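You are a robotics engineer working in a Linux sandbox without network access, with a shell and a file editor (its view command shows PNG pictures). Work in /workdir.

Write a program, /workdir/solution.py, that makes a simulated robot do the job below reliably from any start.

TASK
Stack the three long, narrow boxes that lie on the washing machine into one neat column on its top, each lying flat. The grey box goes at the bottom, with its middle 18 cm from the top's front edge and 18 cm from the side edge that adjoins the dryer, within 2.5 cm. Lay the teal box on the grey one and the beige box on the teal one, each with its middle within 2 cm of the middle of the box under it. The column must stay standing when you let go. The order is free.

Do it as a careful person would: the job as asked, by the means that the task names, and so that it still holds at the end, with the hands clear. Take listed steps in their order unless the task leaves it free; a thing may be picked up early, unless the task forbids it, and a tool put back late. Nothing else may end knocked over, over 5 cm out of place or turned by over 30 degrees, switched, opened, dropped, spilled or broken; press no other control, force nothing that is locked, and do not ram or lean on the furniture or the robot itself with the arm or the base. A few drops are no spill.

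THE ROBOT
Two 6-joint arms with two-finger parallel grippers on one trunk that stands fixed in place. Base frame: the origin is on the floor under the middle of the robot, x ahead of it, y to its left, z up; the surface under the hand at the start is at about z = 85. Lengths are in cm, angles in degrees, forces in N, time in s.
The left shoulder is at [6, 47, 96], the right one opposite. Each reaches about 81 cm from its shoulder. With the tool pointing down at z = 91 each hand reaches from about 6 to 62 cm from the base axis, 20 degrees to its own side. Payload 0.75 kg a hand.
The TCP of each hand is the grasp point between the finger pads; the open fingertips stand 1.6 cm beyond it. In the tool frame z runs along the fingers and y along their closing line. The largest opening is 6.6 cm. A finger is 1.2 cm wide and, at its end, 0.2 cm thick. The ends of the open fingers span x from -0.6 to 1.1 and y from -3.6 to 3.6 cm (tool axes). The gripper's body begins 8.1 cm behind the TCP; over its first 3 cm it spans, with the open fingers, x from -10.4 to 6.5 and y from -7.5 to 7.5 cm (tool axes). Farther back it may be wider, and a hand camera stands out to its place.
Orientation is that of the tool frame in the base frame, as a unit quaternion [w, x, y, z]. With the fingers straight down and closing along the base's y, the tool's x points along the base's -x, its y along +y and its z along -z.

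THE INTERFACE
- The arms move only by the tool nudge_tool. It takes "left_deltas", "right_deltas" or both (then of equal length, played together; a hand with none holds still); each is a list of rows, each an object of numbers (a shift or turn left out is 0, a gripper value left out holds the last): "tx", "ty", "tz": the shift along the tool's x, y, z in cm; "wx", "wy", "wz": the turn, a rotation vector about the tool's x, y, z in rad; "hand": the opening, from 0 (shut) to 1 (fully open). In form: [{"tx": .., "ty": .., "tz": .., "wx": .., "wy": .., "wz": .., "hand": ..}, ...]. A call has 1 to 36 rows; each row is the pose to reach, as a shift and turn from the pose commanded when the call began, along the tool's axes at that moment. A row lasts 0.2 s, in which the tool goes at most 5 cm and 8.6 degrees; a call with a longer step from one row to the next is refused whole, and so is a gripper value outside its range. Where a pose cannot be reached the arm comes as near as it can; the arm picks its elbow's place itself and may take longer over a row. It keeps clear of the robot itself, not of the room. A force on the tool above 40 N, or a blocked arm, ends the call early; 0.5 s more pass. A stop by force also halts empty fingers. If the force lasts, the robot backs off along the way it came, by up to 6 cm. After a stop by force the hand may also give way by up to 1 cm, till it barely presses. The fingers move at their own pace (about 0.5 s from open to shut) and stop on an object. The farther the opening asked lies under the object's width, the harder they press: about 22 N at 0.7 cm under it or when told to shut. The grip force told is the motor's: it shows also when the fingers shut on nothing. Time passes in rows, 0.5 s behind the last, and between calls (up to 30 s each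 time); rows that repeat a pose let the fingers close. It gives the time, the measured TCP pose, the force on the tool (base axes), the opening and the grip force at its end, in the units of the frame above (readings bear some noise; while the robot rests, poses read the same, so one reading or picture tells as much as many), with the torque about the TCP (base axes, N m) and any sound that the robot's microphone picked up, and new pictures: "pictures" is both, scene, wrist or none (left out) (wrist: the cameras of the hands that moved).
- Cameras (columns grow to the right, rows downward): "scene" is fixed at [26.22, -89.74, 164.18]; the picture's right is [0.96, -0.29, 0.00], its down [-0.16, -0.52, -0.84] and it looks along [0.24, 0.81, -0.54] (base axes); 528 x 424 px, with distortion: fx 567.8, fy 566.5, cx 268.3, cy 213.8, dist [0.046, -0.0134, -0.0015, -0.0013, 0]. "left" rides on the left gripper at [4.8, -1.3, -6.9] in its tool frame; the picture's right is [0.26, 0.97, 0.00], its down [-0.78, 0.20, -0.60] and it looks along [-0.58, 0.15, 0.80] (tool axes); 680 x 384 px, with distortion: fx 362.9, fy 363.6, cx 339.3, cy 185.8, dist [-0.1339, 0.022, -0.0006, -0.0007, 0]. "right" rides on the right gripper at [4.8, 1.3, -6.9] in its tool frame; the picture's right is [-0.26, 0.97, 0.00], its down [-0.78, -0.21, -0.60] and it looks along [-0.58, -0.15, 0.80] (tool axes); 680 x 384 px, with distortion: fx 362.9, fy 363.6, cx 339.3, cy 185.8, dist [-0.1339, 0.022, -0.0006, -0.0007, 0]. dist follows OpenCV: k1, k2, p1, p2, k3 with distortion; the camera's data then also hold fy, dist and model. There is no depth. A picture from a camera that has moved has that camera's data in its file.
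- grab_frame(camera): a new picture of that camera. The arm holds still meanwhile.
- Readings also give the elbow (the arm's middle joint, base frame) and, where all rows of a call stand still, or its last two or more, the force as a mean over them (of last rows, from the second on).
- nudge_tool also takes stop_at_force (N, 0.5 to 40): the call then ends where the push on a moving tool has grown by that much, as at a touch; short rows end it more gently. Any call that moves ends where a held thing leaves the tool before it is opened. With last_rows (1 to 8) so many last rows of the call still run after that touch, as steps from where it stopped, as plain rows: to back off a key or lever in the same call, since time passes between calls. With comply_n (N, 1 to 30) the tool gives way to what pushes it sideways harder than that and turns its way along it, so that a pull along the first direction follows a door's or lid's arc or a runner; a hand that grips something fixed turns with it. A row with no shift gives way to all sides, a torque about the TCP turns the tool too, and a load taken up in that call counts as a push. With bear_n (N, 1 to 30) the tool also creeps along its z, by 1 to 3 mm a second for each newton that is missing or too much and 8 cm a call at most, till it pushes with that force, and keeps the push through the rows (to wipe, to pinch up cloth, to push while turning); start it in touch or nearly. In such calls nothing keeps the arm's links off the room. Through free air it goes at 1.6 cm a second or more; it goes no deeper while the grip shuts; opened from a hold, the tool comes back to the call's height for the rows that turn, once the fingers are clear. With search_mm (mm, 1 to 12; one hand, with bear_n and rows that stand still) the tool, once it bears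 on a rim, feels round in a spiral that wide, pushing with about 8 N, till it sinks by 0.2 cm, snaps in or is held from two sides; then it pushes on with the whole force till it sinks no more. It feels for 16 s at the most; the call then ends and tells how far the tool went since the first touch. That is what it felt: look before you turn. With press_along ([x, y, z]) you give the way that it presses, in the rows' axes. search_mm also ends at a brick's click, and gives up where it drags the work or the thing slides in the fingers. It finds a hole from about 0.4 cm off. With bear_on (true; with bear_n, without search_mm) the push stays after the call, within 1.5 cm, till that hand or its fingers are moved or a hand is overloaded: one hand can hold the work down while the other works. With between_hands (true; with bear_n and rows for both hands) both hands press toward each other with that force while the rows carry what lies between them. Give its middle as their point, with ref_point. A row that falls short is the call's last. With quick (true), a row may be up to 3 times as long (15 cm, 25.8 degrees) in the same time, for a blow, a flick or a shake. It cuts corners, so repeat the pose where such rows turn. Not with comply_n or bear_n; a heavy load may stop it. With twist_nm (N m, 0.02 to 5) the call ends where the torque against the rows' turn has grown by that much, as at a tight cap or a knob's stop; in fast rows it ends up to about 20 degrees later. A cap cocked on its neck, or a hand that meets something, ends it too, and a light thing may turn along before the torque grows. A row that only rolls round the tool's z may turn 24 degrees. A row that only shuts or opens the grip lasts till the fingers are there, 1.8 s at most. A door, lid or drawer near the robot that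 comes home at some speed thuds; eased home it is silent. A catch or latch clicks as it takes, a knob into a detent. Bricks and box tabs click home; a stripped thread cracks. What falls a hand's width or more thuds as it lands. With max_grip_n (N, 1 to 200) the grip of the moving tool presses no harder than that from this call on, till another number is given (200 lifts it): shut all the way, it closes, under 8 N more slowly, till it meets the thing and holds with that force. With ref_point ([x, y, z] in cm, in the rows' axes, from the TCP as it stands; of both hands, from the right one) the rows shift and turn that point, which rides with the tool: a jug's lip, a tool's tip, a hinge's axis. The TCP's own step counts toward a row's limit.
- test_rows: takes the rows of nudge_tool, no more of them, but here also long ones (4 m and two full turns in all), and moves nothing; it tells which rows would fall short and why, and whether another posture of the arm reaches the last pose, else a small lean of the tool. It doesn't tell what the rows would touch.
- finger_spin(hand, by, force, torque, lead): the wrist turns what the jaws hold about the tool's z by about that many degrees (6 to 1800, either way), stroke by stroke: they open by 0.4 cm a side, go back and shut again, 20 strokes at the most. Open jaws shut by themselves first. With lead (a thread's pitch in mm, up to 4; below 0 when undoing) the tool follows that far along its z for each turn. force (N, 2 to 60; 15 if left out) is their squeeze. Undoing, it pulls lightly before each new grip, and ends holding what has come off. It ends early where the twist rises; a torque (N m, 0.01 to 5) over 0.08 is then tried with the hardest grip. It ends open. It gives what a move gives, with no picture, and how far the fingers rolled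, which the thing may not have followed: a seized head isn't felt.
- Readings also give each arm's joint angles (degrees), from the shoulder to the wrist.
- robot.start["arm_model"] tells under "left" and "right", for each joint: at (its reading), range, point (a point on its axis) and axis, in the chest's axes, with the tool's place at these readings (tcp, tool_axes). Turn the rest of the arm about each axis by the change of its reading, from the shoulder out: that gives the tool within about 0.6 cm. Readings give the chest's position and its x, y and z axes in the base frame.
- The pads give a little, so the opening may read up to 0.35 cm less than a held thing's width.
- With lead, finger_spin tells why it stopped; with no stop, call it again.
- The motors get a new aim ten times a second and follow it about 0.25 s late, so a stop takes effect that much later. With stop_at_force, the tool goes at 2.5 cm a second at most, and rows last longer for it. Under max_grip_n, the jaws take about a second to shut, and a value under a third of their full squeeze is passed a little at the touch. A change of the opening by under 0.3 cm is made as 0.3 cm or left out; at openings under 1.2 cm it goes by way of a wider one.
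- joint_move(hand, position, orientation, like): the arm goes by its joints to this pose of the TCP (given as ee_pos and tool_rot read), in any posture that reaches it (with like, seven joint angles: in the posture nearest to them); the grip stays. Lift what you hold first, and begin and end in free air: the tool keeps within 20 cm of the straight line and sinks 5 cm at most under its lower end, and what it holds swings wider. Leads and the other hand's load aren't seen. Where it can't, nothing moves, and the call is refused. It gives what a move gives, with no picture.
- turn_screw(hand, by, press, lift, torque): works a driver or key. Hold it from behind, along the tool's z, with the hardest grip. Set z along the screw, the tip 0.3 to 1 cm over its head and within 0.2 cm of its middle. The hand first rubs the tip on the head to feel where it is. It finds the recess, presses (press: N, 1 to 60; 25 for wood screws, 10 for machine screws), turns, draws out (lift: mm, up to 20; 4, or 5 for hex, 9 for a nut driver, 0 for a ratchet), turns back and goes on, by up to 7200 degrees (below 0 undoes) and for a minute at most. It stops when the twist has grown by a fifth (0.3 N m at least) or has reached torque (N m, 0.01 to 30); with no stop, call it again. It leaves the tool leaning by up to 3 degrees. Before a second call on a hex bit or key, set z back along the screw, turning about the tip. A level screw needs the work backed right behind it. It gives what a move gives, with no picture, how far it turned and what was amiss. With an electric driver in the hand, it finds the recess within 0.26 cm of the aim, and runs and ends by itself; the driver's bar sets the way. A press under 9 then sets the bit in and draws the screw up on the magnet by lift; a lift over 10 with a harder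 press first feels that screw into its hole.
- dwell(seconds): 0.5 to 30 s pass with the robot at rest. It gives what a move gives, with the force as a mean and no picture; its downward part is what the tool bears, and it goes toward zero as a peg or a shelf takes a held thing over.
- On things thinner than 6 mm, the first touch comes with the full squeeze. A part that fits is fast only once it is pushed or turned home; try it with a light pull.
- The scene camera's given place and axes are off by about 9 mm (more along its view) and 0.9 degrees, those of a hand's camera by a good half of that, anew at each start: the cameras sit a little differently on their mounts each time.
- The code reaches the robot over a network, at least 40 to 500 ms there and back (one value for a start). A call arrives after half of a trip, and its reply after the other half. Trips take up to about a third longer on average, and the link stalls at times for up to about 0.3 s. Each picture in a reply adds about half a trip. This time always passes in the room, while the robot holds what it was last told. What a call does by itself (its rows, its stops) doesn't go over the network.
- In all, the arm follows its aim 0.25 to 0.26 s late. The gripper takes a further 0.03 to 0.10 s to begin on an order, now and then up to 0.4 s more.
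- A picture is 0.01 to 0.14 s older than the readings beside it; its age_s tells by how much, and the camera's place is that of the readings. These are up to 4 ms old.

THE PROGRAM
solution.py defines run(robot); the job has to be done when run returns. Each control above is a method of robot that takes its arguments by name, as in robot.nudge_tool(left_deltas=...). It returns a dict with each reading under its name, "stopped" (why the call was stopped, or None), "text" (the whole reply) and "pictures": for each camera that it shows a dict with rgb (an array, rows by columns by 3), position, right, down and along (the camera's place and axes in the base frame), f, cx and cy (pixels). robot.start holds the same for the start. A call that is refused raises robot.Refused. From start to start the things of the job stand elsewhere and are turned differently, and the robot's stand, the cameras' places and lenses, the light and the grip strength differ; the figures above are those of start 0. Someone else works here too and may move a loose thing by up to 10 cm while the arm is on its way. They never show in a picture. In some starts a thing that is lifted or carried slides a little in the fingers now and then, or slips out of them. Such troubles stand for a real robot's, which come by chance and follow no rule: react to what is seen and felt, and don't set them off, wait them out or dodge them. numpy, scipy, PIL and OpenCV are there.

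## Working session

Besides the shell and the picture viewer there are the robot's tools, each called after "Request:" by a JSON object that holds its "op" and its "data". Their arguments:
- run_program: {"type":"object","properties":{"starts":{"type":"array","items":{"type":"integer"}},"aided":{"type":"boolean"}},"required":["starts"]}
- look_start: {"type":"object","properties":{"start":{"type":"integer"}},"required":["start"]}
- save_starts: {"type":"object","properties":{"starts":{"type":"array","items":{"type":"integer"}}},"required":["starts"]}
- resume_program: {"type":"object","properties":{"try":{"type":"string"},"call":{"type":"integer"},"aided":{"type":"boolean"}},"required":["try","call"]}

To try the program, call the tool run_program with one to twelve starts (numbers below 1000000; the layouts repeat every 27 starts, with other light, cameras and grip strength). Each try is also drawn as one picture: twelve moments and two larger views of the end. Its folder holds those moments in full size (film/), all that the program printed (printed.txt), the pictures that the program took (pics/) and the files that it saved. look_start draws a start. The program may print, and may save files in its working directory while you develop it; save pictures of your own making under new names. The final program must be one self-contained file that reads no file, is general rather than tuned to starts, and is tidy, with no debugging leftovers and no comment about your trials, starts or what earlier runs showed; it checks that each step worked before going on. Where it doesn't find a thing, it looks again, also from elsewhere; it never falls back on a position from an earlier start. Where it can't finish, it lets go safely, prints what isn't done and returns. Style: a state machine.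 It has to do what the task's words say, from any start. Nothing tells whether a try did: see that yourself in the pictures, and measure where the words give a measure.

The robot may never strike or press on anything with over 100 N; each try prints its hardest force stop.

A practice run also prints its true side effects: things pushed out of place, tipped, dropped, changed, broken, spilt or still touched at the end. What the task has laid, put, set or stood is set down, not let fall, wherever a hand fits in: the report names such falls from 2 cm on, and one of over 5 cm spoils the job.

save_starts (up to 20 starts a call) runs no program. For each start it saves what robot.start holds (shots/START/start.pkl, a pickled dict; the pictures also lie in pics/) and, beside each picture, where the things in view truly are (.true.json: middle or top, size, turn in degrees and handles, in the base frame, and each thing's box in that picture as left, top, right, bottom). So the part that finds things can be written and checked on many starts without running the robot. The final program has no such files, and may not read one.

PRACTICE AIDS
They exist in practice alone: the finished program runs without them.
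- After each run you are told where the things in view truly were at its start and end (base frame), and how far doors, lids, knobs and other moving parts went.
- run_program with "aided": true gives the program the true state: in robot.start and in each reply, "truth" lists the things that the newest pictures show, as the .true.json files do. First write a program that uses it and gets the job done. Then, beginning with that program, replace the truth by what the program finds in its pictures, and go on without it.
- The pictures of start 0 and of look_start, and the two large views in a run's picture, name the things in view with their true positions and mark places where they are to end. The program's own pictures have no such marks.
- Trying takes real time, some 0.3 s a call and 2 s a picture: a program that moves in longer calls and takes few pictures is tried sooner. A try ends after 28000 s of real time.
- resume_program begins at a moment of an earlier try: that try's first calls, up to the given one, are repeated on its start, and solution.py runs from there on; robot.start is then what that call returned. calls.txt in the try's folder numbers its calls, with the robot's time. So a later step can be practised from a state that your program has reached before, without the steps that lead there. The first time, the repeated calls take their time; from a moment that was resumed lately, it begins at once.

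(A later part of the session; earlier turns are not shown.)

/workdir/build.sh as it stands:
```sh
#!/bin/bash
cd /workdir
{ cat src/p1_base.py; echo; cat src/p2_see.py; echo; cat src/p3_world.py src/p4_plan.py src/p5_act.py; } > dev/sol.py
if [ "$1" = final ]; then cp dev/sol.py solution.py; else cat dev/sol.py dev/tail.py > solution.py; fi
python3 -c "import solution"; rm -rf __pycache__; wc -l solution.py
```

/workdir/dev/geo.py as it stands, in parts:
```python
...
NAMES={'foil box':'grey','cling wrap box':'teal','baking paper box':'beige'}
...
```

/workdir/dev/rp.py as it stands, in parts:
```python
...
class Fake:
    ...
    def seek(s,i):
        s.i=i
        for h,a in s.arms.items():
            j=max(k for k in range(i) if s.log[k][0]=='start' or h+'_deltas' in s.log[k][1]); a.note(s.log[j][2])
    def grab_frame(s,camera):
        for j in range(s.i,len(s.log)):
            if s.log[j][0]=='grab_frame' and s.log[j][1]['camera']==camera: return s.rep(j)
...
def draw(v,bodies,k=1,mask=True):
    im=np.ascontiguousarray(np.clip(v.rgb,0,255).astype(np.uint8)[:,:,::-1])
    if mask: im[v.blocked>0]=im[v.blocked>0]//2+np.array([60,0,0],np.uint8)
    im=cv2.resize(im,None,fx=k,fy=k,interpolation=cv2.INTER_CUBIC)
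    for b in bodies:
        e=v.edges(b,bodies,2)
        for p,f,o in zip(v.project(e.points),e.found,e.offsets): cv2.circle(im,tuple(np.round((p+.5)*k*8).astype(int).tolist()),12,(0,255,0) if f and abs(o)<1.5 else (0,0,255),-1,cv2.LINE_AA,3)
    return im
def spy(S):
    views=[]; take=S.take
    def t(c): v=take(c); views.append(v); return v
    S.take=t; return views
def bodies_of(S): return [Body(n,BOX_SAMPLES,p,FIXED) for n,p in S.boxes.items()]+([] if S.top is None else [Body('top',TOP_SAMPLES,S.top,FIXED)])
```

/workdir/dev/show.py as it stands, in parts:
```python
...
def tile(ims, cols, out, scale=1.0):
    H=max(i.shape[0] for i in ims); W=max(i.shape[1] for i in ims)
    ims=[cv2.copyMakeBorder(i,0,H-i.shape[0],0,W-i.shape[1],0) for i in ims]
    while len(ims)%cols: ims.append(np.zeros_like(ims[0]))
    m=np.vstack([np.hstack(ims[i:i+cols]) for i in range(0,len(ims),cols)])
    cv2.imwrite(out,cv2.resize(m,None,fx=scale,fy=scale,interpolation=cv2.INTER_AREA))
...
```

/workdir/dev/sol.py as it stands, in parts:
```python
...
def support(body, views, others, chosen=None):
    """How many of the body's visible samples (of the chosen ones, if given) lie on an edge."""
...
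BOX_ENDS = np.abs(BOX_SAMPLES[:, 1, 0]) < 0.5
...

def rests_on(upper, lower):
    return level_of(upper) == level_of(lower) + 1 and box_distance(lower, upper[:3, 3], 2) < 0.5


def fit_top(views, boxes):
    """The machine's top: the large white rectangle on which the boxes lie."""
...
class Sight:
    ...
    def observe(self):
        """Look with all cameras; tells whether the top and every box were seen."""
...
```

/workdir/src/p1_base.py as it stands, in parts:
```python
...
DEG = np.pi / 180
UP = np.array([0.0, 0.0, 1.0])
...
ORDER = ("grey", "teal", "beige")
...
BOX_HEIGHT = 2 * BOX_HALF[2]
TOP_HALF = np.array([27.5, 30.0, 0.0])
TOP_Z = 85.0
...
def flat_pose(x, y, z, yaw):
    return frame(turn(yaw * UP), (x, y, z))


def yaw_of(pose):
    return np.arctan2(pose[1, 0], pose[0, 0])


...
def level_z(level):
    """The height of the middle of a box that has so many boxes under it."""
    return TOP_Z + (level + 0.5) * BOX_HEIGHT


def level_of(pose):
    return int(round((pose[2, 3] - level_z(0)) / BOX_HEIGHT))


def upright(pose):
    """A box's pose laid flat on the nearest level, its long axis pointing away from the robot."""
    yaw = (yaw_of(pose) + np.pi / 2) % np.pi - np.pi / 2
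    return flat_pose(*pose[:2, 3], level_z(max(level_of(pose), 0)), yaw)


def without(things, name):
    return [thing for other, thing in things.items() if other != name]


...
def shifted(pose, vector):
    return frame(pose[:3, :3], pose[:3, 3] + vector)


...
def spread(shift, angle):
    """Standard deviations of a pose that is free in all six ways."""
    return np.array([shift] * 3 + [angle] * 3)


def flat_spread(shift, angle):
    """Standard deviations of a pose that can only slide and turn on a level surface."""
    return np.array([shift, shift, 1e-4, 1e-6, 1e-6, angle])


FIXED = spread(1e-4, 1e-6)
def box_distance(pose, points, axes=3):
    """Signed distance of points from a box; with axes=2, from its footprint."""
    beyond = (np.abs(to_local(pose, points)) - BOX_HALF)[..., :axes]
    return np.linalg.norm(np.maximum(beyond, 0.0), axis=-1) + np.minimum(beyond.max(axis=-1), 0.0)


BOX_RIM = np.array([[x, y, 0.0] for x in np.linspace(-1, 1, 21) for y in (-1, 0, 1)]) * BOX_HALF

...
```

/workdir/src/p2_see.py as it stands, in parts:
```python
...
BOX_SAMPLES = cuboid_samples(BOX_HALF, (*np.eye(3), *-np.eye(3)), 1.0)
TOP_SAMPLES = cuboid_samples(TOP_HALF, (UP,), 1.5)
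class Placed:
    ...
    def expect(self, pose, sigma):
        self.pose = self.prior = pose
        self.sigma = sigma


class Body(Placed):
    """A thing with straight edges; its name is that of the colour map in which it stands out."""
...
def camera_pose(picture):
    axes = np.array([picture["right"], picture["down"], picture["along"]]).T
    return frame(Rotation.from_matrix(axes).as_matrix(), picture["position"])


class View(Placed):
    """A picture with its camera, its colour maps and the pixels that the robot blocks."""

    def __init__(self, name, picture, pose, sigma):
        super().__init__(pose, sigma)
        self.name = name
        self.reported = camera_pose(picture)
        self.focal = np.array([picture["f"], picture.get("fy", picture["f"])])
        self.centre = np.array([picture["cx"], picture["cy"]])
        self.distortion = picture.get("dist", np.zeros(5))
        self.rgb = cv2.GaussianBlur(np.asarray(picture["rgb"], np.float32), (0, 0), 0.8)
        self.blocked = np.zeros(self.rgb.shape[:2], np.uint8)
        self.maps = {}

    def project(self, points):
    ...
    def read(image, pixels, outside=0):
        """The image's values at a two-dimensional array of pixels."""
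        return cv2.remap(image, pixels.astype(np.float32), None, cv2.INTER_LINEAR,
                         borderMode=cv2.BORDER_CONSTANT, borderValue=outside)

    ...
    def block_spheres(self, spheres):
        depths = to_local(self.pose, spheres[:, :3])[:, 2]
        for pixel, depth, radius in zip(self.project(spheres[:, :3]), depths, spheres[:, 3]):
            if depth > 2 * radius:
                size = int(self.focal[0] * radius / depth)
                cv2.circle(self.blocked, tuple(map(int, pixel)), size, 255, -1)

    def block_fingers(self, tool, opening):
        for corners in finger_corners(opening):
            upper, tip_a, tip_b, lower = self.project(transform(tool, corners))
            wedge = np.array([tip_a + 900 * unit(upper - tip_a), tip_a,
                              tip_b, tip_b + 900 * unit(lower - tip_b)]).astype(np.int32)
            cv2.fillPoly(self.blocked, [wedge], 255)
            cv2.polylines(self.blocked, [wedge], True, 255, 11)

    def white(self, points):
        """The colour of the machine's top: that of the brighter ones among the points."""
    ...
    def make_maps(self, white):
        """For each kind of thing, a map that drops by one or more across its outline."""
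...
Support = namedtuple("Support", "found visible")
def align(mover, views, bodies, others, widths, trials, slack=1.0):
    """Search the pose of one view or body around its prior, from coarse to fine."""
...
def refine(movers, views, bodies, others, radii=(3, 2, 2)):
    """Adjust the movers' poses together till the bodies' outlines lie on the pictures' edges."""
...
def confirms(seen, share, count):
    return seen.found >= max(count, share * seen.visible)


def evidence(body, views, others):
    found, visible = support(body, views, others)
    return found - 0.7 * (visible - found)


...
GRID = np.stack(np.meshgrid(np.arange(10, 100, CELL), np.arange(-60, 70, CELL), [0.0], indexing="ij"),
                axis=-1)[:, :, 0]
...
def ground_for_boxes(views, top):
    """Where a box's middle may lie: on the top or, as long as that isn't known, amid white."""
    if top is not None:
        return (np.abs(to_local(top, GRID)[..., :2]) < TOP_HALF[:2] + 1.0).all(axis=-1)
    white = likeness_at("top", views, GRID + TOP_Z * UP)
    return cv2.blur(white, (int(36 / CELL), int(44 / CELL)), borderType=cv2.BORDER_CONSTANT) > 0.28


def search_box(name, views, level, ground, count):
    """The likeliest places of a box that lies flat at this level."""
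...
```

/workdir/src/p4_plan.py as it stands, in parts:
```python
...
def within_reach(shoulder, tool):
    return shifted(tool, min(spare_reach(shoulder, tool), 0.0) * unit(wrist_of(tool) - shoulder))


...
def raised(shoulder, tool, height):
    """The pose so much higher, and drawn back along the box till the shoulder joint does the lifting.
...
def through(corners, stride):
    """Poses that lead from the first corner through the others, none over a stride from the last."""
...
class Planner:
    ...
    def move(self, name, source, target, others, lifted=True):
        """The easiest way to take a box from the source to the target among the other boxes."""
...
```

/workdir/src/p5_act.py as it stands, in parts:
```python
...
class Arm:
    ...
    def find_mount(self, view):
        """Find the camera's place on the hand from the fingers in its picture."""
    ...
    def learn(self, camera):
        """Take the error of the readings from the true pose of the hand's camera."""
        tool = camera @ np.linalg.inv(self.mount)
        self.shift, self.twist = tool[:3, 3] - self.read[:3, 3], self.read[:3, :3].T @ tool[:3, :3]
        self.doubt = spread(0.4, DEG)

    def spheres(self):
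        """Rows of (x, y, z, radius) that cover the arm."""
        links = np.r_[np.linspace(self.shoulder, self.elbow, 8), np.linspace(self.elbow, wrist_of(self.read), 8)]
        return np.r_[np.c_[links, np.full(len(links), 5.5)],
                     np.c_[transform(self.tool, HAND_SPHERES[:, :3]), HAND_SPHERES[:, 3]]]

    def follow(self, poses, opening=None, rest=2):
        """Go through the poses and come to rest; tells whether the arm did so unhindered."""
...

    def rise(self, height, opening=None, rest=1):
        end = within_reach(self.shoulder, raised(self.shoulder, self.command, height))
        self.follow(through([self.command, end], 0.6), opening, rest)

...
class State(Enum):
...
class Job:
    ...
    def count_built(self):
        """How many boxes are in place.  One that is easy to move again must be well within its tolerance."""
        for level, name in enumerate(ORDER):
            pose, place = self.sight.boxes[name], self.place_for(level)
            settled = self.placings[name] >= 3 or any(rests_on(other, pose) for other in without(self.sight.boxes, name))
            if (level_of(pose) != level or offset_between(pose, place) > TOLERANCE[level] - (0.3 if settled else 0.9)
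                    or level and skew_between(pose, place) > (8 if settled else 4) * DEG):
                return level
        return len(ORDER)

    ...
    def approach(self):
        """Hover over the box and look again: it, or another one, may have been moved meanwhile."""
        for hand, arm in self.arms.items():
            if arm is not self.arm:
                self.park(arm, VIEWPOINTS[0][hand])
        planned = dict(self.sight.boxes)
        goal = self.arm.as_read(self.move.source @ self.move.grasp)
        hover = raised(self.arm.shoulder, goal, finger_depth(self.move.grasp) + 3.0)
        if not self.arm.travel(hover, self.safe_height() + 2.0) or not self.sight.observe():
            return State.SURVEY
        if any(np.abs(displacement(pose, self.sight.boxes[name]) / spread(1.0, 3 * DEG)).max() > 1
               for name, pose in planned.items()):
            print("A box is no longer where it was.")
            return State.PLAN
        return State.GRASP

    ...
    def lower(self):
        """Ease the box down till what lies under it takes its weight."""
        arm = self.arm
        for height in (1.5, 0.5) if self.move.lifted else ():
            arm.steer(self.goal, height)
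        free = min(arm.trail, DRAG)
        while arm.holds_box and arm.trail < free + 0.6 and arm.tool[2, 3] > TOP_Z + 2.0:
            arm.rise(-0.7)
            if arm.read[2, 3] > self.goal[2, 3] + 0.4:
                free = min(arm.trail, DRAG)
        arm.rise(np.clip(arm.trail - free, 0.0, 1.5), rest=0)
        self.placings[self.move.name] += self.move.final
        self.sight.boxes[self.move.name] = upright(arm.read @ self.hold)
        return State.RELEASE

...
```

```bash
cd /workdir && sed -n 7,22p runs/009_start1/trace.txt; python3 dev/lg.py 009_start1 29 36 | cut -c1-170; sed -n 9,18p runs/009_start4/trace.txt; python3 dev/lg.py 009_start4 28 32| cut -c1-170; python3 dev/lg.py 009_start4 88 133 | grep -v ' 0s '
```

```text
23 LOWER -> RELEASE 0.0s 
24 RELEASE -> SURVEY 0.0s 
28 SURVEY -> PLAN 0.6s  b(55.5,10.2,L0,0)e[0.4,0.5] g(45.6,-1.5,L0,-15)e[0.5,0.3] t(57.5,-14.5,L0,0)e[0.6,0.3]
28 PLAN -> APPROACH 0.0s right teal -> (45.6,-1.5,L1,-15) p33 o-0.0 e0.6
32 APPROACH -> SURVEY 1.1s  b(55.4,10.2,L0,1)e[0.3,0.5] g(45.6,-1.5,L0,-15)e[0.5,0.3] t(57.5,-14.7,L0,0)e[0.6,0.1]
36 SURVEY -> PLAN 0.6s  b(55.5,10.2,L0,1)e[0.4,0.5] g(45.6,-1.5,L0,-15)e[0.5,0.3] t(57.5,-14.5,L0,0)e[0.6,0.3]
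36 PLAN -> APPROACH 0.0s right teal -> (45.6,-1.5,L1,-15) p33 o0.8 e1.0
40 APPROACH -> SURVEY 1.2s  b(55.4,10.2,L0,1)e[0.3,0.5] g(45.6,-1.5,L0,-15)e[0.5,0.3] t(57.5,-14.7,L0,0)e[0.6,0.1]
44 SURVEY -> PLAN 0.6s  b(55.5,10.2,L0,0)e[0.4,0.5] g(45.6,-1.5,L0,-15)e[0.5,0.3] t(57.5,-14.5,L0,0)e[0.6,0.3]
44 PLAN -> APPROACH 0.0s right teal -> (45.6,-1.5,L1,-15) p33 o0.8 e1.0
48 APPROACH -> SURVEY 1.2s  b(55.4,10.2,L0,1)e[0.3,0.5] g(45.6,-1.5,L0,-15)e[0.5,0.3] t(57.5,-14.7,L0,0)e[0.6,0.1]
52 SURVEY -> PLAN 0.6s  b(55.5,10.2,L0,0)e[0.4,0.5] g(45.6,-1.5,L0,-15)e[0.5,0.3] t(57.5,-14.5,L0,0)e[0.6,0.3]
52 PLAN -> APPROACH 0.0s right teal -> (45.6,-1.5,L1,-15) p33 o0.8 e1.0
56 APPROACH -> SURVEY 1.2s  b(55.4,10.2,L0,1)e[0.3,0.5] g(45.6,-1.5,L0,-15)e[0.5,0.3] t(57.5,-14.7,L0,0)e[0.6,0.1]
60 SURVEY -> PLAN 0.6s  b(55.5,10.2,L0,1)e[0.4,0.5] g(45.6,-1.5,L0,-15)e[0.5,0.3] t(57.5,-14.5,L0,0)e[0.6,0.3]
60 PLAN -> APPROACH 0.2s right teal -> (45.6,-1.5,L1,-15) p33 o0.8 e1.0
29 56s r n25 cmd [ 56.68 -14.49  94.15] read-cmd [-0.14  0.2   0.74] [0.65 0.02 0.06] op 6.60 F [0. 1. 6.] sp 6.1  
30 0s scene g[45.1, -1.8, 87.5]y-15t0 t[56.9, -14.8, 87.5]y0t0 b[55.1, 9.7, 87.5]y0t0 
31 0s left g[45.1, -1.8, 87.5]y-15t0 t[56.9, -14.8, 87.5]y0t0 b[55.1, 9.7, 87.5]y0t0 
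32 0s right g[45.1, -1.8, 87.5]y-15t0 t[56.9, -14.8, 87.5]y0t0 b[55.1, 9.7, 87.5]y0t0 APPROACH
33 63s r n25 cmd [ 14. -25. 118.] read-cmd [-0.1   0.04 -0.37] [-0.74 -0.19  0.11] op 6.60 F [  2.   1. -10.] sp 13.3  
34 0s scene g[45.1, -1.8, 87.5]y-15t0 t[56.9, -14.8, 87.5]y0t0 b[55.1, 9.7, 87.5]y0t0 
35 0s left g[45.1, -1.8, 87.5]y-15t0 t[56.9, -14.8, 87.5]y0t0 b[55.1, 9.7, 87.5]y0t0 
36 0s right g[45.1, -1.8, 87.5]y-15t0 t[56.9, -14.8, 87.5]y0t0 b[55.1, 9.7, 87.5]y0t0 PLAN
27 SURVEY -> PLAN 0.7s  b(50.6,18.7,L0,-0)e[0.3,-0.0] t(37.1,-2.8,L0,-0)e[0.2,-0.1] g(58.3,33.5,L0,-0)e[0.4,0.0]
27 PLAN -> APPROACH 0.0s left grey -> (44.9,7.9,L0,-0) p25 o-0.0 e3.0
31 APPROACH -> SURVEY 1.3s  b(50.6,18.7,L0,-0)e[0.3,-0.0] t(37.1,-2.8,L0,-0)e[0.2,-0.1] g(58.3,33.5,L0,-0)e[0.4,0.0]
35 SURVEY -> PLAN 0.6s  b(50.6,18.7,L0,-0)e[0.3,-0.0] t(37.1,-2.8,L0,-0)e[0.2,-0.1] g(58.2,33.5,L0,-0)e[0.3,0.0]
35 PLAN -> APPROACH 0.0s left grey -> (44.9,7.9,L0,-0) p25 o-0.0 e3.0
39 APPROACH -> SURVEY 1.6s  b(50.6,18.6,L0,-0)e[0.3,-0.1] t(37.1,-2.8,L0,-0)e[0.2,-0.1] g(58.3,33.5,L0,-0)e[0.4,0.0]
43 SURVEY -> PLAN 0.6s  b(50.6,18.7,L0,-0)e[0.3,-0.0] t(37.1,-2.8,L0,-0)e[0.2,-0.1] g(58.2,33.5,L0,-0)e[0.3,0.0]
43 PLAN -> APPROACH 0.0s left grey -> (44.9,7.9,L0,-0) p25 o-0.0 e3.0
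47 APPROACH -> GRASP 0.5s  b(50.6,18.7,L0,-0)e[0.3,-0.0] t(37.2,-2.7,L0,-0)e[0.3,-0.0] g(58.2,33.5,L0,-0)e[0.3,0.0]
52 GRASP -> CARRY 0.0s 
28 50s l n25 cmd [58.28 33.76 94.  ] read-cmd [0.17 0.16 0.15] [ 0.97  0.   -0.08] op 6.59 F [ 2. -2.  6.] sp 11.3  
29 0s scene g[57.9, 33.5, 87.5]y0t0 t[36.9, -2.7, 87.5]y0t0 b[50.3, 18.7, 87.5]y0t0 
30 0s left g[57.9, 33.5, 87.5]y0t0 t[36.9, -2.7, 87.5]y0t0 b[50.3, 18.7, 87.5]y0t0 
31 0s right g[57.9, 33.5, 87.5]y0t0 t[36.9, -2.7, 87.5]y0t0 b[50.3, 18.7, 87.5]y0t0 APPROACH
32 58s l n26 cmd [ 16.  21. 120.] read-cmd [-0.26 -0.31 -1.05] [ 1.48 -0.3   0.1 ] op 6.59 F [ 1.  5. -9.] sp 12.1  
89 140s l n21 cmd [34.97 -3.02 94.13] read-cmd [-0.12  0.24 -1.2 ] [ 1.2  -0.12 -0.21] op 6.59 F [ 1. -4.  8.] sp 3.6  
93 143s l n3 cmd [36.28 -2.96 93.89] read-cmd [-0.01  0.15 -1.35] [ 1.61 -0.19  0.16] op 6.59 F [ 2. -6.  6.] sp 3.8  
94 144s l n2 cmd [36.73 -2.85 92.95] read-cmd [-0.04  0.21 -1.32] [ 1.73 -0.25 -0.16] op 6.59 F [ 2. -7.  6.] sp 4.2  
95 145s l n3 cmd [37.18 -2.92 91.51] read-cmd [ 0.11  0.34 -0.9 ] [ 1.41 -0.19 -0.13] op 6.59 F [ 1. -4.  6.] sp 4.3  
96 146s l n4 cmd [37.66 -3.03 89.01] read-cmd [-0.05  0.31 -0.96] [ 1.66  0.01 -0.06] op 6.59 F [-0. -3.  6.] sp 4.4  
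97 149s l n6 cmd [37.66 -3.03 89.01] read-cmd [-0.05  0.35 -1.34] [ 1.58  0.01 -0.2 ] op 4.92 F [-5. 11.  1.] sp 4.4  GRASP
98 154s l n23 cmd [45.37  7.92 95.62] read-cmd [-0.26  0.22 -1.15] [1.15 0.17 0.1 ] op 4.92 F [ 1. -2.  5.] sp 8.0  CARRY
101 155s l n2 cmd [45.8   7.67 95.24] read-cmd [-0.31  0.42 -1.52] [2.35 0.57 0.19] op 4.92 F [-13.  15.  -3.] sp 7.9  
102 156s l n2 cmd [46.1   7.47 94.61] read-cmd [-0.05  0.14 -1.06] [1.65 0.16 0.28] op 4.92 F [ 1. -4.  4.] sp 8.2  
103 158s l n3 cmd [46.31  7.47 93.91] read-cmd [-0.13  0.16 -0.98] [1.68 0.41 0.16] op 4.92 F [-0. -1.  4.] sp 8.3  
104 159s l n3 cmd [46.52  7.47 93.21] read-cmd [-0.18  0.12 -0.59] [1.45 0.16 0.11] op 4.92 F [-1. -1.  8.] sp 8.4  
105 160s l n3 cmd [46.69  7.47 92.51] read-cmd [-0.05 -0.02 -0.08] [ 0.99 -0.43 -0.37] op 4.92 F [-1. -4. 12.] sp 8.4  
106 161s l n2 cmd [46.45  7.47 93.49] read-cmd [ 0.18  0.   -1.07] [ 1.1  -0.32 -0.34] op 4.92 F [-1.  2.  0.] sp 8.3  LOWER
107 162s l n4 cmd [46.45  7.47 93.49] read-cmd [ 0.11  0.17 -1.2 ] [1.23 0.04 0.05] op 6.59 F [ 5. -6.  3.] sp 8.3  RELEASE
108 168s l n22 cmd [ 16.  21. 120.] read-cmd [ 0.16 -0.62 -1.44] [ 2.71 -0.2   0.21] op 6.59 F [ 2. -3. -4.] sp 12.1  
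112 173s l n20 cmd [45.87 21.05 94.1 ] read-cmd [ 0.11  0.21 -0.25] [ 1.12 -0.13  0.03] op 6.59 F [ 1. -2.  7.] sp 17.1  
116 175s l n3 cmd [45.52 20.93 92.93] read-cmd [ 0.12  0.2  -0.29] [ 1.07 -0.19  0.22] op 6.59 F [-0. -2.  6.] sp 18.1  
117 176s l n2 cmd [45.52 20.95 91.87] read-cmd [ 0.04  0.19 -0.16] [ 1.02 -0.12  0.4 ] op 6.59 F [ 2. -3.  6.] sp 18.4  
118 177s l n3 cmd [45.59 20.95 90.35] read-cmd [ 0.07  0.27 -0.16] [ 1.2  -0.31  0.18] op 6.59 F [ 2. -3.  6.] sp 18.9  
119 178s l n3 cmd [45.57 20.88 88.26] read-cmd [ 0.08  0.33 -0.07] [ 1.05 -0.23 -0.14] op 6.59 F [ 1. -3.  6.] sp 19.4  
120 181s l n6 cmd [45.57 20.88 88.26] read-cmd [ 0.17  0.37 -0.21] [ 1.07 -0.48  0.22] op 4.88 F [ 1. -1.  6.] sp 19.4  GRASP
121 185s l n17 cmd [ 45.16   7.4  100.6 ] read-cmd [-0.04  0.   -1.01] [ 1.27  0.41 -0.02] op 4.88 F [ 2. -4.  5.] sp 5.8  CARRY
124 186s l n2 cmd [ 45.82   7.4  100.63] read-cmd [-0.16  0.26 -1.56] [2.38 0.58 0.08] op 4.88 F [-14.  18.  -6.] sp 5.5  
125 187s l n2 cmd [ 46.44   7.14 100.17] read-cmd [-0.13  0.19 -1.62] [2.44 0.51 0.17] op 4.88 F [-10.  13.  -3.] sp 5.5  
126 189s l n3 cmd [46.83  7.15 99.47] read-cmd [-0.12  0.14 -1.35] [2.19 0.4  0.22] op 4.88 F [-9.  9. -1.] sp 5.5  
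127 190s l n3 cmd [47.21  7.15 98.77] read-cmd [-0.21  0.05 -0.88] [1.89 0.15 0.02] op 4.92 F [-6.  7.  2.] sp 5.6  
128 191s l n2 cmd [46.84  7.15 99.51] read-cmd [ 0.19  0.06 -1.67] [2.   0.15 0.05] op 4.92 F [-4.  6. -3.] sp 5.5  LOWER
129 193s l n4 cmd [46.84  7.15 99.51] read-cmd [ 0.18  0.06 -1.67] [1.89 0.15 0.02] op 6.59 F [ 5. -8.  2.] sp 5.5  RELEASE
130 197s l n20 cmd [ 16.  21. 120.] read-cmd [ 0.03 -0.58 -1.06] [ 2.07 -0.23  0.33] op 6.59 F [  2. -11.  11.] sp 12.1  
```

```bash
cd /workdir && cat dev/rp.py dev/show.py; ls runs/009_start1/pics | head -8; head -5 runs/009_start1/calls.txt | cut -c1-200
```

```text
import sys,time,pickle,glob,os,re
from sol import *
from geo import NAMES, corner_of, load_start
from show import tile
def load(run):
    log,trace=pickle.load(open(f'{run}/log.pkl','rb'))
    num=dict(zip([i for i,l in enumerate(log) if l[2]['pictures']],sorted({int(os.path.basename(p)[:3]) for p in glob.glob(f'{run}/pics/*.png')})))
    def rep(i):
        r=dict(log[i][2]); r['pictures']={c:{**p,'rgb':cv2.imread(f'{run}/pics/{num[i]:03d}_{c}.png')[:,:,::-1]} for c,p in r['pictures'].items()}; return r
    return log,trace,rep
class Fake:
    def __init__(s,run):
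        s.run=run; s.log,s.trace,s.rep=load(run); s.start=s.rep(0); s.no=int(re.search(r'start(\d+)',run).group(1)); s.th=load_start(s.no%27)[1]
        s.arms={h:Arm(s,h) for h in ['left','right']}; s.sight=Sight(s,s.arms)
        s.looks=[i for i,(n,kw,r) in enumerate(s.log) if n=='grab_frame' and kw['camera']=='scene']
    def seek(s,i):
        s.i=i
        for h,a in s.arms.items():
            j=max(k for k in range(i) if s.log[k][0]=='start' or h+'_deltas' in s.log[k][1]); a.note(s.log[j][2])
    def grab_frame(s,camera):
        for j in range(s.i,len(s.log)):
            if s.log[j][0]=='grab_frame' and s.log[j][1]['camera']==camera: return s.rep(j)
    def truth(s):
        b={NAMES[n]:flat_pose(*s.th[n]['centre'],0) for n in NAMES}; return flat_pose(*(corner_of(s.th)+[27.5,30]),85,0),b
def draw(v,bodies,k=1,mask=True):
    im=np.ascontiguousarray(np.clip(v.rgb,0,255).astype(np.uint8)[:,:,::-1])
    if mask: im[v.blocked>0]=im[v.blocked>0]//2+np.array([60,0,0],np.uint8)
    im=cv2.resize(im,None,fx=k,fy=k,interpolation=cv2.INTER_CUBIC)
    for b in bodies:
        e=v.edges(b,bodies,2)
        for p,f,o in zip(v.project(e.points),e.found,e.offsets): cv2.circle(im,tuple(np.round((p+.5)*k*8).astype(int).tolist()),12,(0,255,0) if f and abs(o)<1.5 else (0,0,255),-1,cv2.LINE_AA,3)
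    return im
def spy(S):
    views=[]; take=S.take
    def t(c): v=take(c); views.append(v); return v
    S.take=t; return views
def bodies_of(S): return [Body(n,BOX_SAMPLES,p,FIXED) for n,p in S.boxes.items()]+([] if S.top is None else [Body('top',TOP_SAMPLES,S.top,FIXED)])
import pickle, sys, numpy as np, cv2
def tile(ims, cols, out, scale=1.0):
    H=max(i.shape[0] for i in ims); W=max(i.shape[1] for i in ims)
    ims=[cv2.copyMakeBorder(i,0,H-i.shape[0],0,W-i.shape[1],0) for i in ims]
    while len(ims)%cols: ims.append(np.zeros_like(ims[0]))
    m=np.vstack([np.hstack(ims[i:i+cols]) for i in range(0,len(ims),cols)])
    cv2.imwrite(out,cv2.resize(m,None,fx=scale,fy=scale,interpolation=cv2.INTER_AREA))
if __name__=='__main__':
    log=pickle.load(open(sys.argv[1]+'/log.pkl','rb')); ims=[]
    for k in sys.argv[2:]:
        i=int(k[:-1]); c={'l':'left','r':'right','s':'scene'}[k[-1]]
        im=log[i][1]['pictures'][c]['rgb'][:,:,::-1].copy(); cv2.putText(im,k+' '+log[i][0],(5,20),0,0.7,(0,0,255),2); ims.append(im)
    tile(ims,3,'z.png',0.85)
000_left.json
000_left.png
000_right.json
000_right.png
000_scene.json
000_scene.png
004_scene.json
004_scene.png
1 6.4 s nudge_tool
2 10.6 s nudge_tool
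3 10.8 s grab_frame
4 11.1 s grab_frame
5 11.4 s grab_frame
```

```bash
cd /workdir/dev && cat >> rp.py <<'EOF'
import copy, sol
def restore(F, call):
    """state of Sight and arms as at the last traced state that ended before this call"""
    prev=[t for t in F.trace if t['call']<call]
    if prev:
        t=prev[-1]; S=F.sight; S.boxes=dict(t['boxes']); S.top=t['top']; S.scene_camera=t['scene']; S.whites=dict(t['whites'])
        for h,a in F.arms.items(): vars(a).update(t['arms'][h])
    F.seek(call)
def true_boxes(F, call):
    out={}
    for j in range(call, min(call+3,len(F.log))):
        if F.log[j][0]!='grab_frame': break
        for t in F.log[j][2].get('truth') or []:
            if t['name'] in NAMES: out[NAMES[t['name']]]=(np.array(t['centre']),t['yaw'],t['tilt'])
    return out
EOF
cat > ob.py <<'EOF'
from rp import *
ims=[]
for arg in sys.argv[1:]:
    run,call=arg.split(':'); call=int(call)
    F=Fake('../runs/'+run); restore(F,call); views=spy(F.sight)
    old=sol.is_seen
    def seen(body,vs,others):
        r=old(body,vs,others); print('  ',body.name,len(vs),body.pose[:3,3].round(1),round(yaw_of(body.pose)/DEG),tuple(support(body,vs,others)),tuple(support(body,vs,others,BOX_ENDS)),r); return r
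    sol.is_seen=seen
    print(arg,F.sight.observe(),true_boxes(F,call)); sol.is_seen=old
    ims+=[draw(v,bodies_of(F.sight)) for v in views]
tile(ims,3,'../z.png',0.9)
EOF
python3 ob.py 009_start1:30 009_start4:29
```

```text
   beige 1 [55.4 10.  87.5] 1 (82, 86) (21, 24) True
   teal 1 [ 57.4 -14.4  87.5] 0 (55, 61) (18, 24) True
   grey 1 [45.6 -1.7 87.5] -15 (59, 75) (17, 24) True
   beige 3 [55.4 10.2 87.5] 1 (165, 177) (48, 52) True
   teal 3 [ 57.5 -14.7  87.5] 0 (156, 166) (39, 48) True
   grey 3 [45.8 -1.  87.5] -12 (77, 170) (32, 59) False
   grey 3 [45.8 -1.1 87.5] -12 (82, 171) (36, 59) False
   grey 3 [80.3 29.2 87.5] -86 (25, 113) (7, 45) False
   grey 3 [46.4 -8.6 87.5] 16 (53, 161) (13, 52) False
   grey 3 [24.5 25.5 87.5] 90 (26, 87) (6, 21) False
   grey 3 [45.7 -0.6 87.5] -15 (69, 168) (33, 58) False
   grey 3 [81.6 32.9 92.5] 91 (31, 94) (1, 32) False
   grey 3 [25.1 34.  92.5] 92 (39, 86) (7, 17) False
   grey 3 [73.  35.5 97.5] 90 (26, 95) (6, 30) False
   grey 3 [54.6  6.1 97.5] 90 (27, 135) (4, 19) False
009_start1:30 False {'grey': (array([45.1, -1.8, 87.5]), -15.0, 0), 'teal': (array([ 56.9, -14.8,  87.5]), 0.0, 0), 'beige': (array([55.1,  9.7, 87.5]), 0.0, 0)}
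   beige 1 [50.6 18.6 87.5] 0 (59, 59) (24, 24) True
   teal 1 [37.2 -3.  87.5] 0 (30, 33) (3, 5) False
   teal 1 [38.   5.  87.5] -4 (10, 48) (5, 12) False
   teal 1 [38.   7.2 87.5] 8 (6, 26) (4, 12) False
   teal 1 [37.9  2.3 87.5] -16 (5, 45) (3, 12) False
   teal 1 [39.2 13.2 92.5] -4 (7, 44) (4, 12) False
   teal 1 [39.2 15.5 92.5] 8 (5, 42) (3, 12) False
   teal 1 [ 54.3 -10.   97.5] 87 (22, 35) (6, 12) True
   teal 1 [40.3 21.  97.5] 0 (4, 38) (4, 12) False
   grey 1 [58.2 33.4 87.5] 0 (78, 79) (23, 24) True
   teal 3 [54.4 -9.9 97.5] 87 (22, 91) (6, 24) False
   teal 3 [35.7 -2.8 87.5] 0 (96, 120) (5, 29) False
   teal 3 [35.2 -2.9 87.5] 1 (73, 121) (10, 29) False
   teal 3 [35.  -2.8 87.5] 0 (102, 119) (10, 27) False
   teal 3 [49.3 -3.  87.5] -1 (47, 104) (2, 28) False
   teal 3 [35.7  0.7 87.5] -24 (13, 116) (2, 24) False
   teal 3 [29.  -5.7 92.5] -1 (28, 72) (10, 13) False
   teal 3 [29.  -8.  92.5] 7 (15, 80) (10, 19) False
   teal 3 [ 27.  -11.2  97.5] 0 (25, 79) (0, 20) False
   teal 3 [ 54.3 -10.1  97.5] 87 (22, 92) (6, 24) False
   beige 3 [50.6 18.6 87.5] -1 (124, 147) (27, 50) True
   grey 3 [58.2 33.5 87.5] 0 (171, 197) (33, 54) True
009_start4:29 False {'grey': (array([57.9, 33.5, 87.5]), 0.0, 0), 'teal': (array([36.9, -2.7, 87.5]), 0.0, 0), 'beige': (array([50.3, 18.7, 87.5]), 0.0, 0)}
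```

View /workdir/z.png

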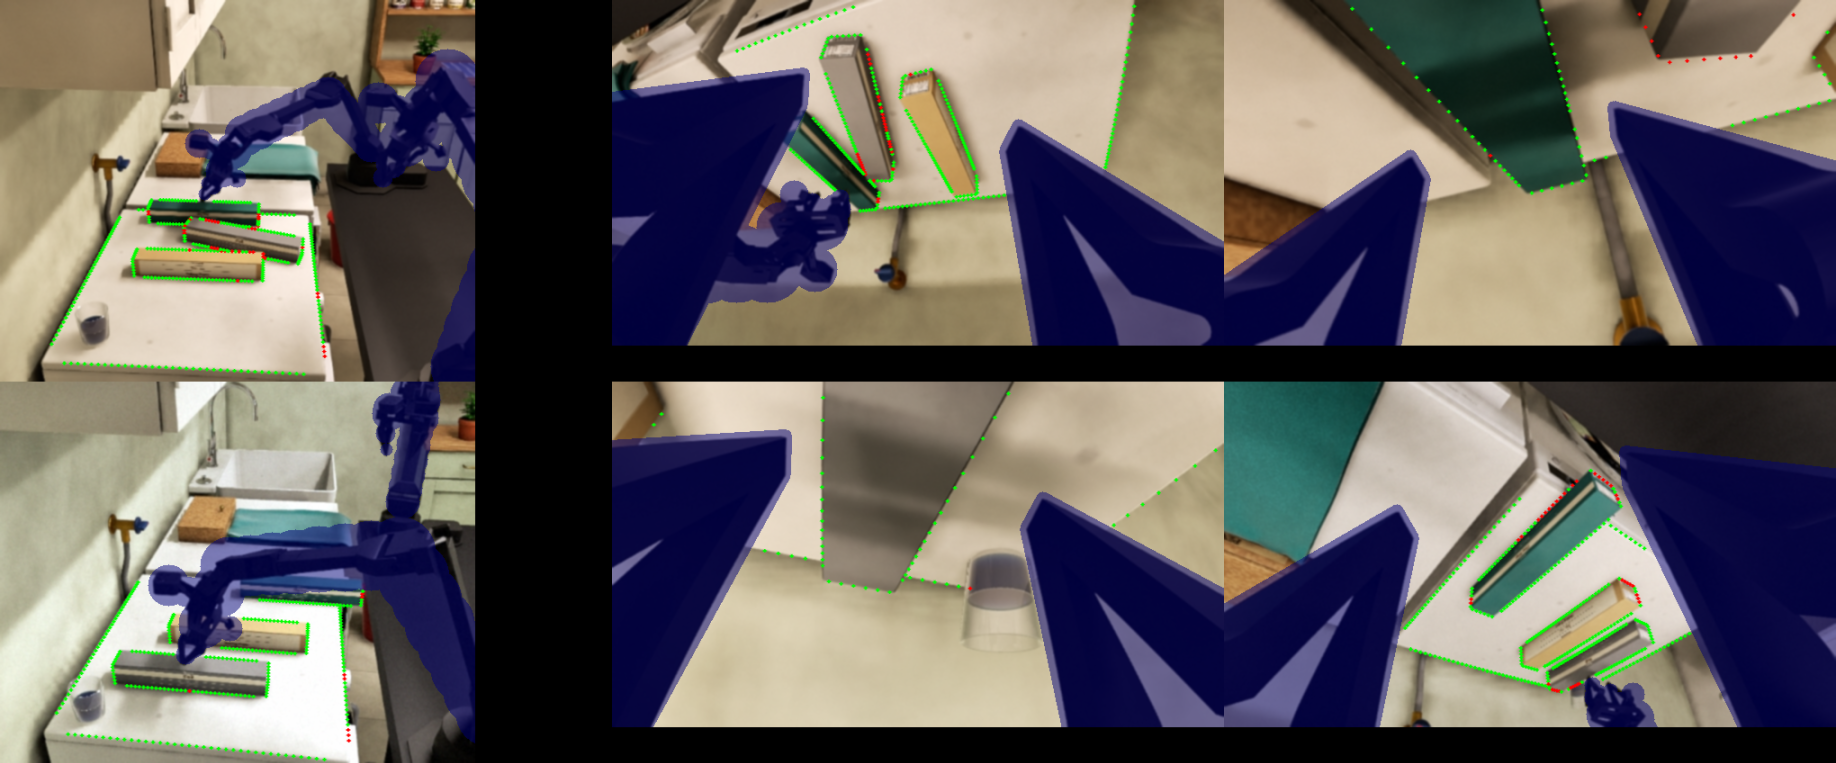

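```bash
cd /workdir && cat > src/p3_world.py <<'EOF'
# --------------------------------------------------------------------------- keeping track

AHEAD = GRID[40:130:3, 80:200:3] + TOP_Z * UP
BOX_ENDS = np.abs(BOX_SAMPLES[:, 1, 0]) < 0.5
TOP_EDGES = [TOP_SAMPLES[:, 3] @ outward > 0.5 for outward in (*np.eye(3)[:2], *-np.eye(3)[:2])]


def is_seen(body, views, others):
    return (confirms(support(body, views, others), 0.5, 25)
            and confirms(support(body, views, others, BOX_ENDS), 0.4, 4))


def is_gone(body, views, others):
    found, visible = support(body, views, others)
    return visible >= 40 and found < 0.4 * visible


def fit_box(name, guesses, sigma, views, others):
    """The box near one of the guessed poses that the views show best; None if they show none."""
    bodies = []
    for pose, widths in product(guesses, ((), (4, 3, 3, 2), (9, 7, 5, 4, 3, 2))):
        body = Body(name, BOX_SAMPLES, pose, sigma)
        align(body, views, [body], others, widths, 200)
        refine([body], views, [body], others)
        if is_seen(body, views, others):
            bodies.append(body)
    return max(bodies, key=lambda body: evidence(body, views, others), default=None)


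def fit_top(views, boxes):
    """The machine's top: the large white rectangle on which the boxes lie."""
    middles = np.array([box.pose[:2, 3] for box in boxes])
    low, high = middles.max(axis=0) - TOP_HALF[:2], middles.min(axis=0) + TOP_HALF[:2]
    sigma = flat_spread(4.0, 2 * DEG)
    sigma[1] = 1.5
    tops = []
    for x, y in product(np.linspace(low[0] + 14, high[0] - 14, 4), np.arange(low[1] + 2, high[1], 3.0)):
        top = Body("top", TOP_SAMPLES, flat_pose(x, y, TOP_Z, 0.0), sigma)
        align(top, views, [top], boxes, (12, 9, 6, 4, 3), 150)
        refine([top], views, [top], boxes, (5, 3))
        tops.append(top)
    top = max(tops, key=lambda top: evidence(top, views, boxes))
    top.expect(top.pose, flat_spread(3.0, 3 * DEG))
    return top


class Sight:
    """Keeps track of the machine's top and the boxes with the three cameras."""

    def __init__(self, robot, arms):
        self.robot, self.arms = robot, arms
        self.whites = {}
        self.scene_camera = self.top = None
        self.boxes = {}

    def take(self, camera):
        picture = self.robot.grab_frame(camera=camera)["pictures"][camera]
        view = View(camera, picture)
        view.make_maps(self.whites.setdefault(camera, view.white(AHEAD)))
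        if camera in self.arms:
            arm = self.arms[camera]
            arm.find_mount(view)
            view.expect(arm.tool @ arm.mount, arm.doubt)
            view.block_fingers(arm.tool, arm.opening)
        elif self.scene_camera is not None:
            view.expect(self.scene_camera, FIXED)
        for hand, arm in self.arms.items():
            if hand != camera:
                view.block_spheres(arm.spheres())
        return view

    def search(self, name, views, others):
        """Look for a box wherever it could lie: on the top, on another box or under one."""
        places = search_box(name, views, 0, ground_for_boxes(views, self.top), 5)
        sigma = flat_spread(1.2, 3 * DEG)
        if self.top is None:
            sigma[2] = 1.0      # the scene camera's distance is not known yet
            return fit_box(name, places, sigma, views, others)
        for other in others:
            level = level_of(other.pose)
            places += search_box(name, views, level + 1, box_distance(other.pose, GRID, 2) < 0.5, 1)
            if level > 0:
                places.append(shifted(other.pose, -BOX_HEIGHT * UP))
        return fit_box(name, places, sigma, views, others)

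    def locate_boxes(self, views, newer=()):
        """The boxes that the views show, and those that are hidden from them and taken to be unmoved."""
        bodies = {name: Body(name, BOX_SAMPLES, pose, FIXED) for name, pose in self.boxes.items()}
        guesses = {name: [body.pose for body in (*bodies.values(), *newer) if body.name == name] for name in ORDER}
        bodies.update({body.name: body for body in newer})
        seen, hidden = [], []
        for name in sorted(reversed(ORDER), key=lambda name: -level_of(bodies[name].pose) if name in bodies else 0):
            believed, others = bodies.pop(name, None), list(bodies.values())
            covered = believed and any(rests_on(other.pose, believed.pose) for other in others)
            body = fit_box(name, guesses[name], flat_spread(0.8, 2 * DEG), views, others)
            body = body or (None if covered else self.search(name, views, others))
            if body:
                body.prior = upright(body.pose, 0 if self.top is None else None)
                body.sigma = flat_spread(3.0, 5 * DEG)
                seen.append(body)
                bodies[name] = body
            elif believed and (covered or not is_gone(believed, views, others)):
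                hidden.append(believed)
                bodies[name] = believed
        return seen, hidden

    def observe(self, needed=ORDER):
        """Look with all cameras; tells whether the needed boxes were seen and no other one is lost."""
        views = scene, *hands = [self.take(camera) for camera in ("scene", *self.arms)]
        first = self.top is None
        top = [] if first else [Body("top", TOP_SAMPLES, self.top, FIXED)]
        seen, hidden = self.locate_boxes([scene])
        boxes = seen + hidden
        if not boxes + top:
            return False
        refine([scene] + seen, [scene], seen, boxes, (6, 4, 3))
        for view in hands:
            align(view, [view], boxes + top, boxes, (16, 14, 12, 10, 8, 6, 5, 4, 3, 2), 500, 1.5 if first else 1.0)
        refine(views + seen, views, boxes + top, boxes, (4, 3, 2))
        seen, hidden = self.locate_boxes(views, seen)
        boxes = seen + hidden
        if first and len(seen) < len(ORDER):
            return False
        top = top or [fit_top(views, boxes)]
        refine(views + seen + top, views, boxes + top, boxes, (5, 4, 3, 2, 2))
        if first:
            if not all(confirms(support(top[0], views, boxes, edge), 0.4, 12) for edge in TOP_EDGES):
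                return False
            self.scene_camera, self.top = scene.pose, top[0].pose
        for view in hands:
            if confirms(Support(*np.sum([support(body, [view], boxes) for body in boxes + top], axis=0)), 0.45, 30):
                self.arms[view.name].learn(view.pose)
        self.boxes.update({box.name: upright(box.pose) for box in seen})
        return len(boxes) == len(ORDER) and all(box.name not in needed or self.is_covered(box.name) for box in hidden)

    def is_covered(self, name):
        return any(rests_on(other, self.boxes[name]) for other in without(self.boxes, name))

    def find_held(self, name, expected, hand):
        """The pose of a box in a hand, as the other two cameras show it; None if they don't."""
        views = [self.take(camera) for camera in ("scene", *self.arms) if camera != hand]
        others = [Body(other, BOX_SAMPLES, pose, FIXED) for other, pose in self.boxes.items() if other != name]
        body = fit_box(name, [expected], np.array([1.5, 0.7, 0.7, 2 * DEG, 5 * DEG, 2.5 * DEG]), views, others)
        return body and body.pose


EOF
python3 - <<'EOF'
p='/workdir/src/p1_base.py'; s=open(p).read()
s=s.replace('''def upright(pose):
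    """A box's pose laid flat on the nearest level, its long axis pointing away from the robot."""
    yaw = (yaw_of(pose) + np.pi / 2) % np.pi - np.pi / 2
    return flat_pose(*pose[:2, 3], level_z(max(level_of(pose), 0)), yaw)
''','''def upright(pose, level=None):
    """A box's pose laid flat on the given or the nearest level, its long axis pointing away from the robot."""
    yaw = (yaw_of(pose) + np.pi / 2) % np.pi - np.pi / 2
    return flat_pose(*pose[:2, 3], level_z(max(level_of(pose), 0) if level is None else level), yaw)
''')
s=s.replace('''BOX_RIM = ''','''def rests_on(upper, lower):
    return level_of(upper) == level_of(lower) + 1 and box_distance(lower, upper[:3, 3], 2) < 0.5


BOX_RIM = ''')
open(p,'w').write(s)
p='/workdir/src/p2_see.py'; s=open(p).read()
s=s.replace('''    def __init__(self, name, picture, pose, sigma):
        super().__init__(pose, sigma)
        self.name = name
        self.reported = camera_pose(picture)
''','''    def __init__(self, name, picture):
        super().__init__(camera_pose(picture), spread(1.2, 0.55 * DEG))
        self.name = name
''')
s=s.replace("        self.maps = {}\n","        self.maps, self.likeness = {}, {}\n")
open(p,'w').write(s)
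p='/workdir/src/p5_act.py'; s=open(p).read()
s=s.replace('''        end = within_reach(self.shoulder, raised(self.shoulder, self.command, height))
        self.follow(through([self.command, end], 0.6), opening, rest)''','''        end = within_reach(self.shoulder, shifted(self.command, height * UP))
        self.follow(through([self.command, end], 0.6), rest=rest)''')
s=s.replace("def rise(self, height, opening=None, rest=1)","def rise(self, height, rest=1)")
s=s.replace("or not self.sight.observe():\n            return State.SURVEY","or not self.sight.observe([self.move.name]):\n            return State.SURVEY")
s=s.replace("any(rests_on(other, pose) for other in without(self.sight.boxes, name))","self.sight.is_covered(name)")
s=s.replace("for height in (1.5, 0.5) if self.move.lifted else ():","for height in (1.4, 0.3) if self.move.lifted else ():")
open(p,'w').write(s)
EOF
./build.sh; cd dev; python3 ob.py 009_start1:30 009_start4:29 | grep -v '^  '; cat > all.py <<'EOF'
from rp import *
from multiprocessing import Pool
def one(run):
    F=Fake(run); out=[]; st={t['call']:t for t in F.trace}
    for call in F.looks:
        t=min((t for t in F.trace if t['call']>=call),key=lambda t:t['call'])
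        if t['state'] not in('SURVEY','APPROACH'): continue
        restore(F,call); t0=time.process_time()
        ok=F.sight.observe(ORDER if t['state']=='SURVEY' else [t['move'][1]]); tb=true_boxes(F,call)
        e={n:np.r_[p[:3,3]-tb[n][0],(yaw_of(p)/DEG-tb[n][1]+90)%180-90] for n,p in F.sight.boxes.items() if n in tb}
        out.append((call,t['state'][0],ok,e,time.process_time()-t0))
    E=np.array([v for o in out for v in o[3].values()]); m=np.median(E,axis=0) if len(E) else np.zeros(4)
    bad=[(c,s,ok,{n:(v-m).round(1).tolist() for n,v in e.items() if (np.abs(v-m)>[.6,.5,.5,2]).any()}) for c,s,ok,e,_ in out]
    return f"{os.path.basename(run)} n{len(out)} med {m.round(1)} t{np.mean([o[4] for o in out]):.1f} {[b for b in bad if not b[2] or b[3]]}"
if __name__=='__main__':
    runs=[r for a in sys.argv[1:] for r in sorted(glob.glob(f'../runs/{a}*'))]
    with Pool(2) as P:
        for r in P.imap(one,runs): print(r,flush=True)
EOF
OMP_NUM_THREADS=1 python3 all.py 008 009
```

```text
1165 solution.py
009_start1:30 True {'grey': (array([45.1, -1.8, 87.5]), -15.0, 0), 'teal': (array([ 56.9, -14.8,  87.5]), 0.0, 0), 'beige': (array([55.1,  9.7, 87.5]), 0.0, 0)}
009_start4:29 True {'grey': (array([57.9, 33.5, 87.5]), 0.0, 0), 'teal': (array([36.9, -2.7, 87.5]), 0.0, 0), 'beige': (array([50.3, 18.7, 87.5]), 0.0, 0)}
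008_start0 n13 med [ 0.3 -0.   0.  -0.5] t1.2 []
008_start1 n9 med [0.5 0.5 0.  0.6] t1.2 [(76, 'S', True, {'grey': [0.0, 2.1, 0.0, 1.2]})]
009_start1 n15 med [0.5 0.3 0.  0.4] t1.1 [(102, 'S', True, {'grey': [-0.0, 2.0, 0.0, 0.6]})]
009_start2 n9 med [0.4 0.  0.  0. ] t1.2 []
009_start3 n9 med [0.3 0.7 0.  0.5] t1.2 []
009_start4 n15 med [ 0.3 -0.   0.  -0.1] t1.1 []
```

```bash
cd /workdir/dev; python3 ob.py 009_start1:102 | tail -12
```

```text
   teal 3 [45.9 -1.3 92.5] -15 (86, 143) (25, 50) True
   teal 3 [45.9 -1.3 92.5] -15 (86, 144) (25, 51) True
   teal 3 [45.9 -1.3 92.5] -15 (86, 143) (25, 50) True
   teal 3 [45.9 -1.3 92.5] -15 (86, 143) (25, 50) True
   teal 3 [45.9 -1.3 92.5] -15 (86, 143) (25, 50) True
   grey 3 [45.6 -1.6 87.5] -16 (81, 144) (31, 51) True
   grey 3 [45.8  0.6 87.5] -14 (98, 148) (23, 55) True
   grey 3 [45.8  0.6 87.5] -14 (100, 148) (24, 55) True
   grey 3 [45.8  0.6 87.5] -14 (102, 148) (24, 55) True
   grey 3 [45.8  0.6 87.5] -14 (103, 148) (27, 55) True
   grey 3 [45.8  0.6 87.5] -14 (99, 148) (24, 55) True
009_start1:102 True {'grey': (array([45.2, -1.8, 87.5]), -15.0, 0), 'teal': (array([45.4, -1.5, 92.5]), -15.0, 0), 'beige': (array([45.6, -1.6, 97.5]), -14.0, 0)}
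```

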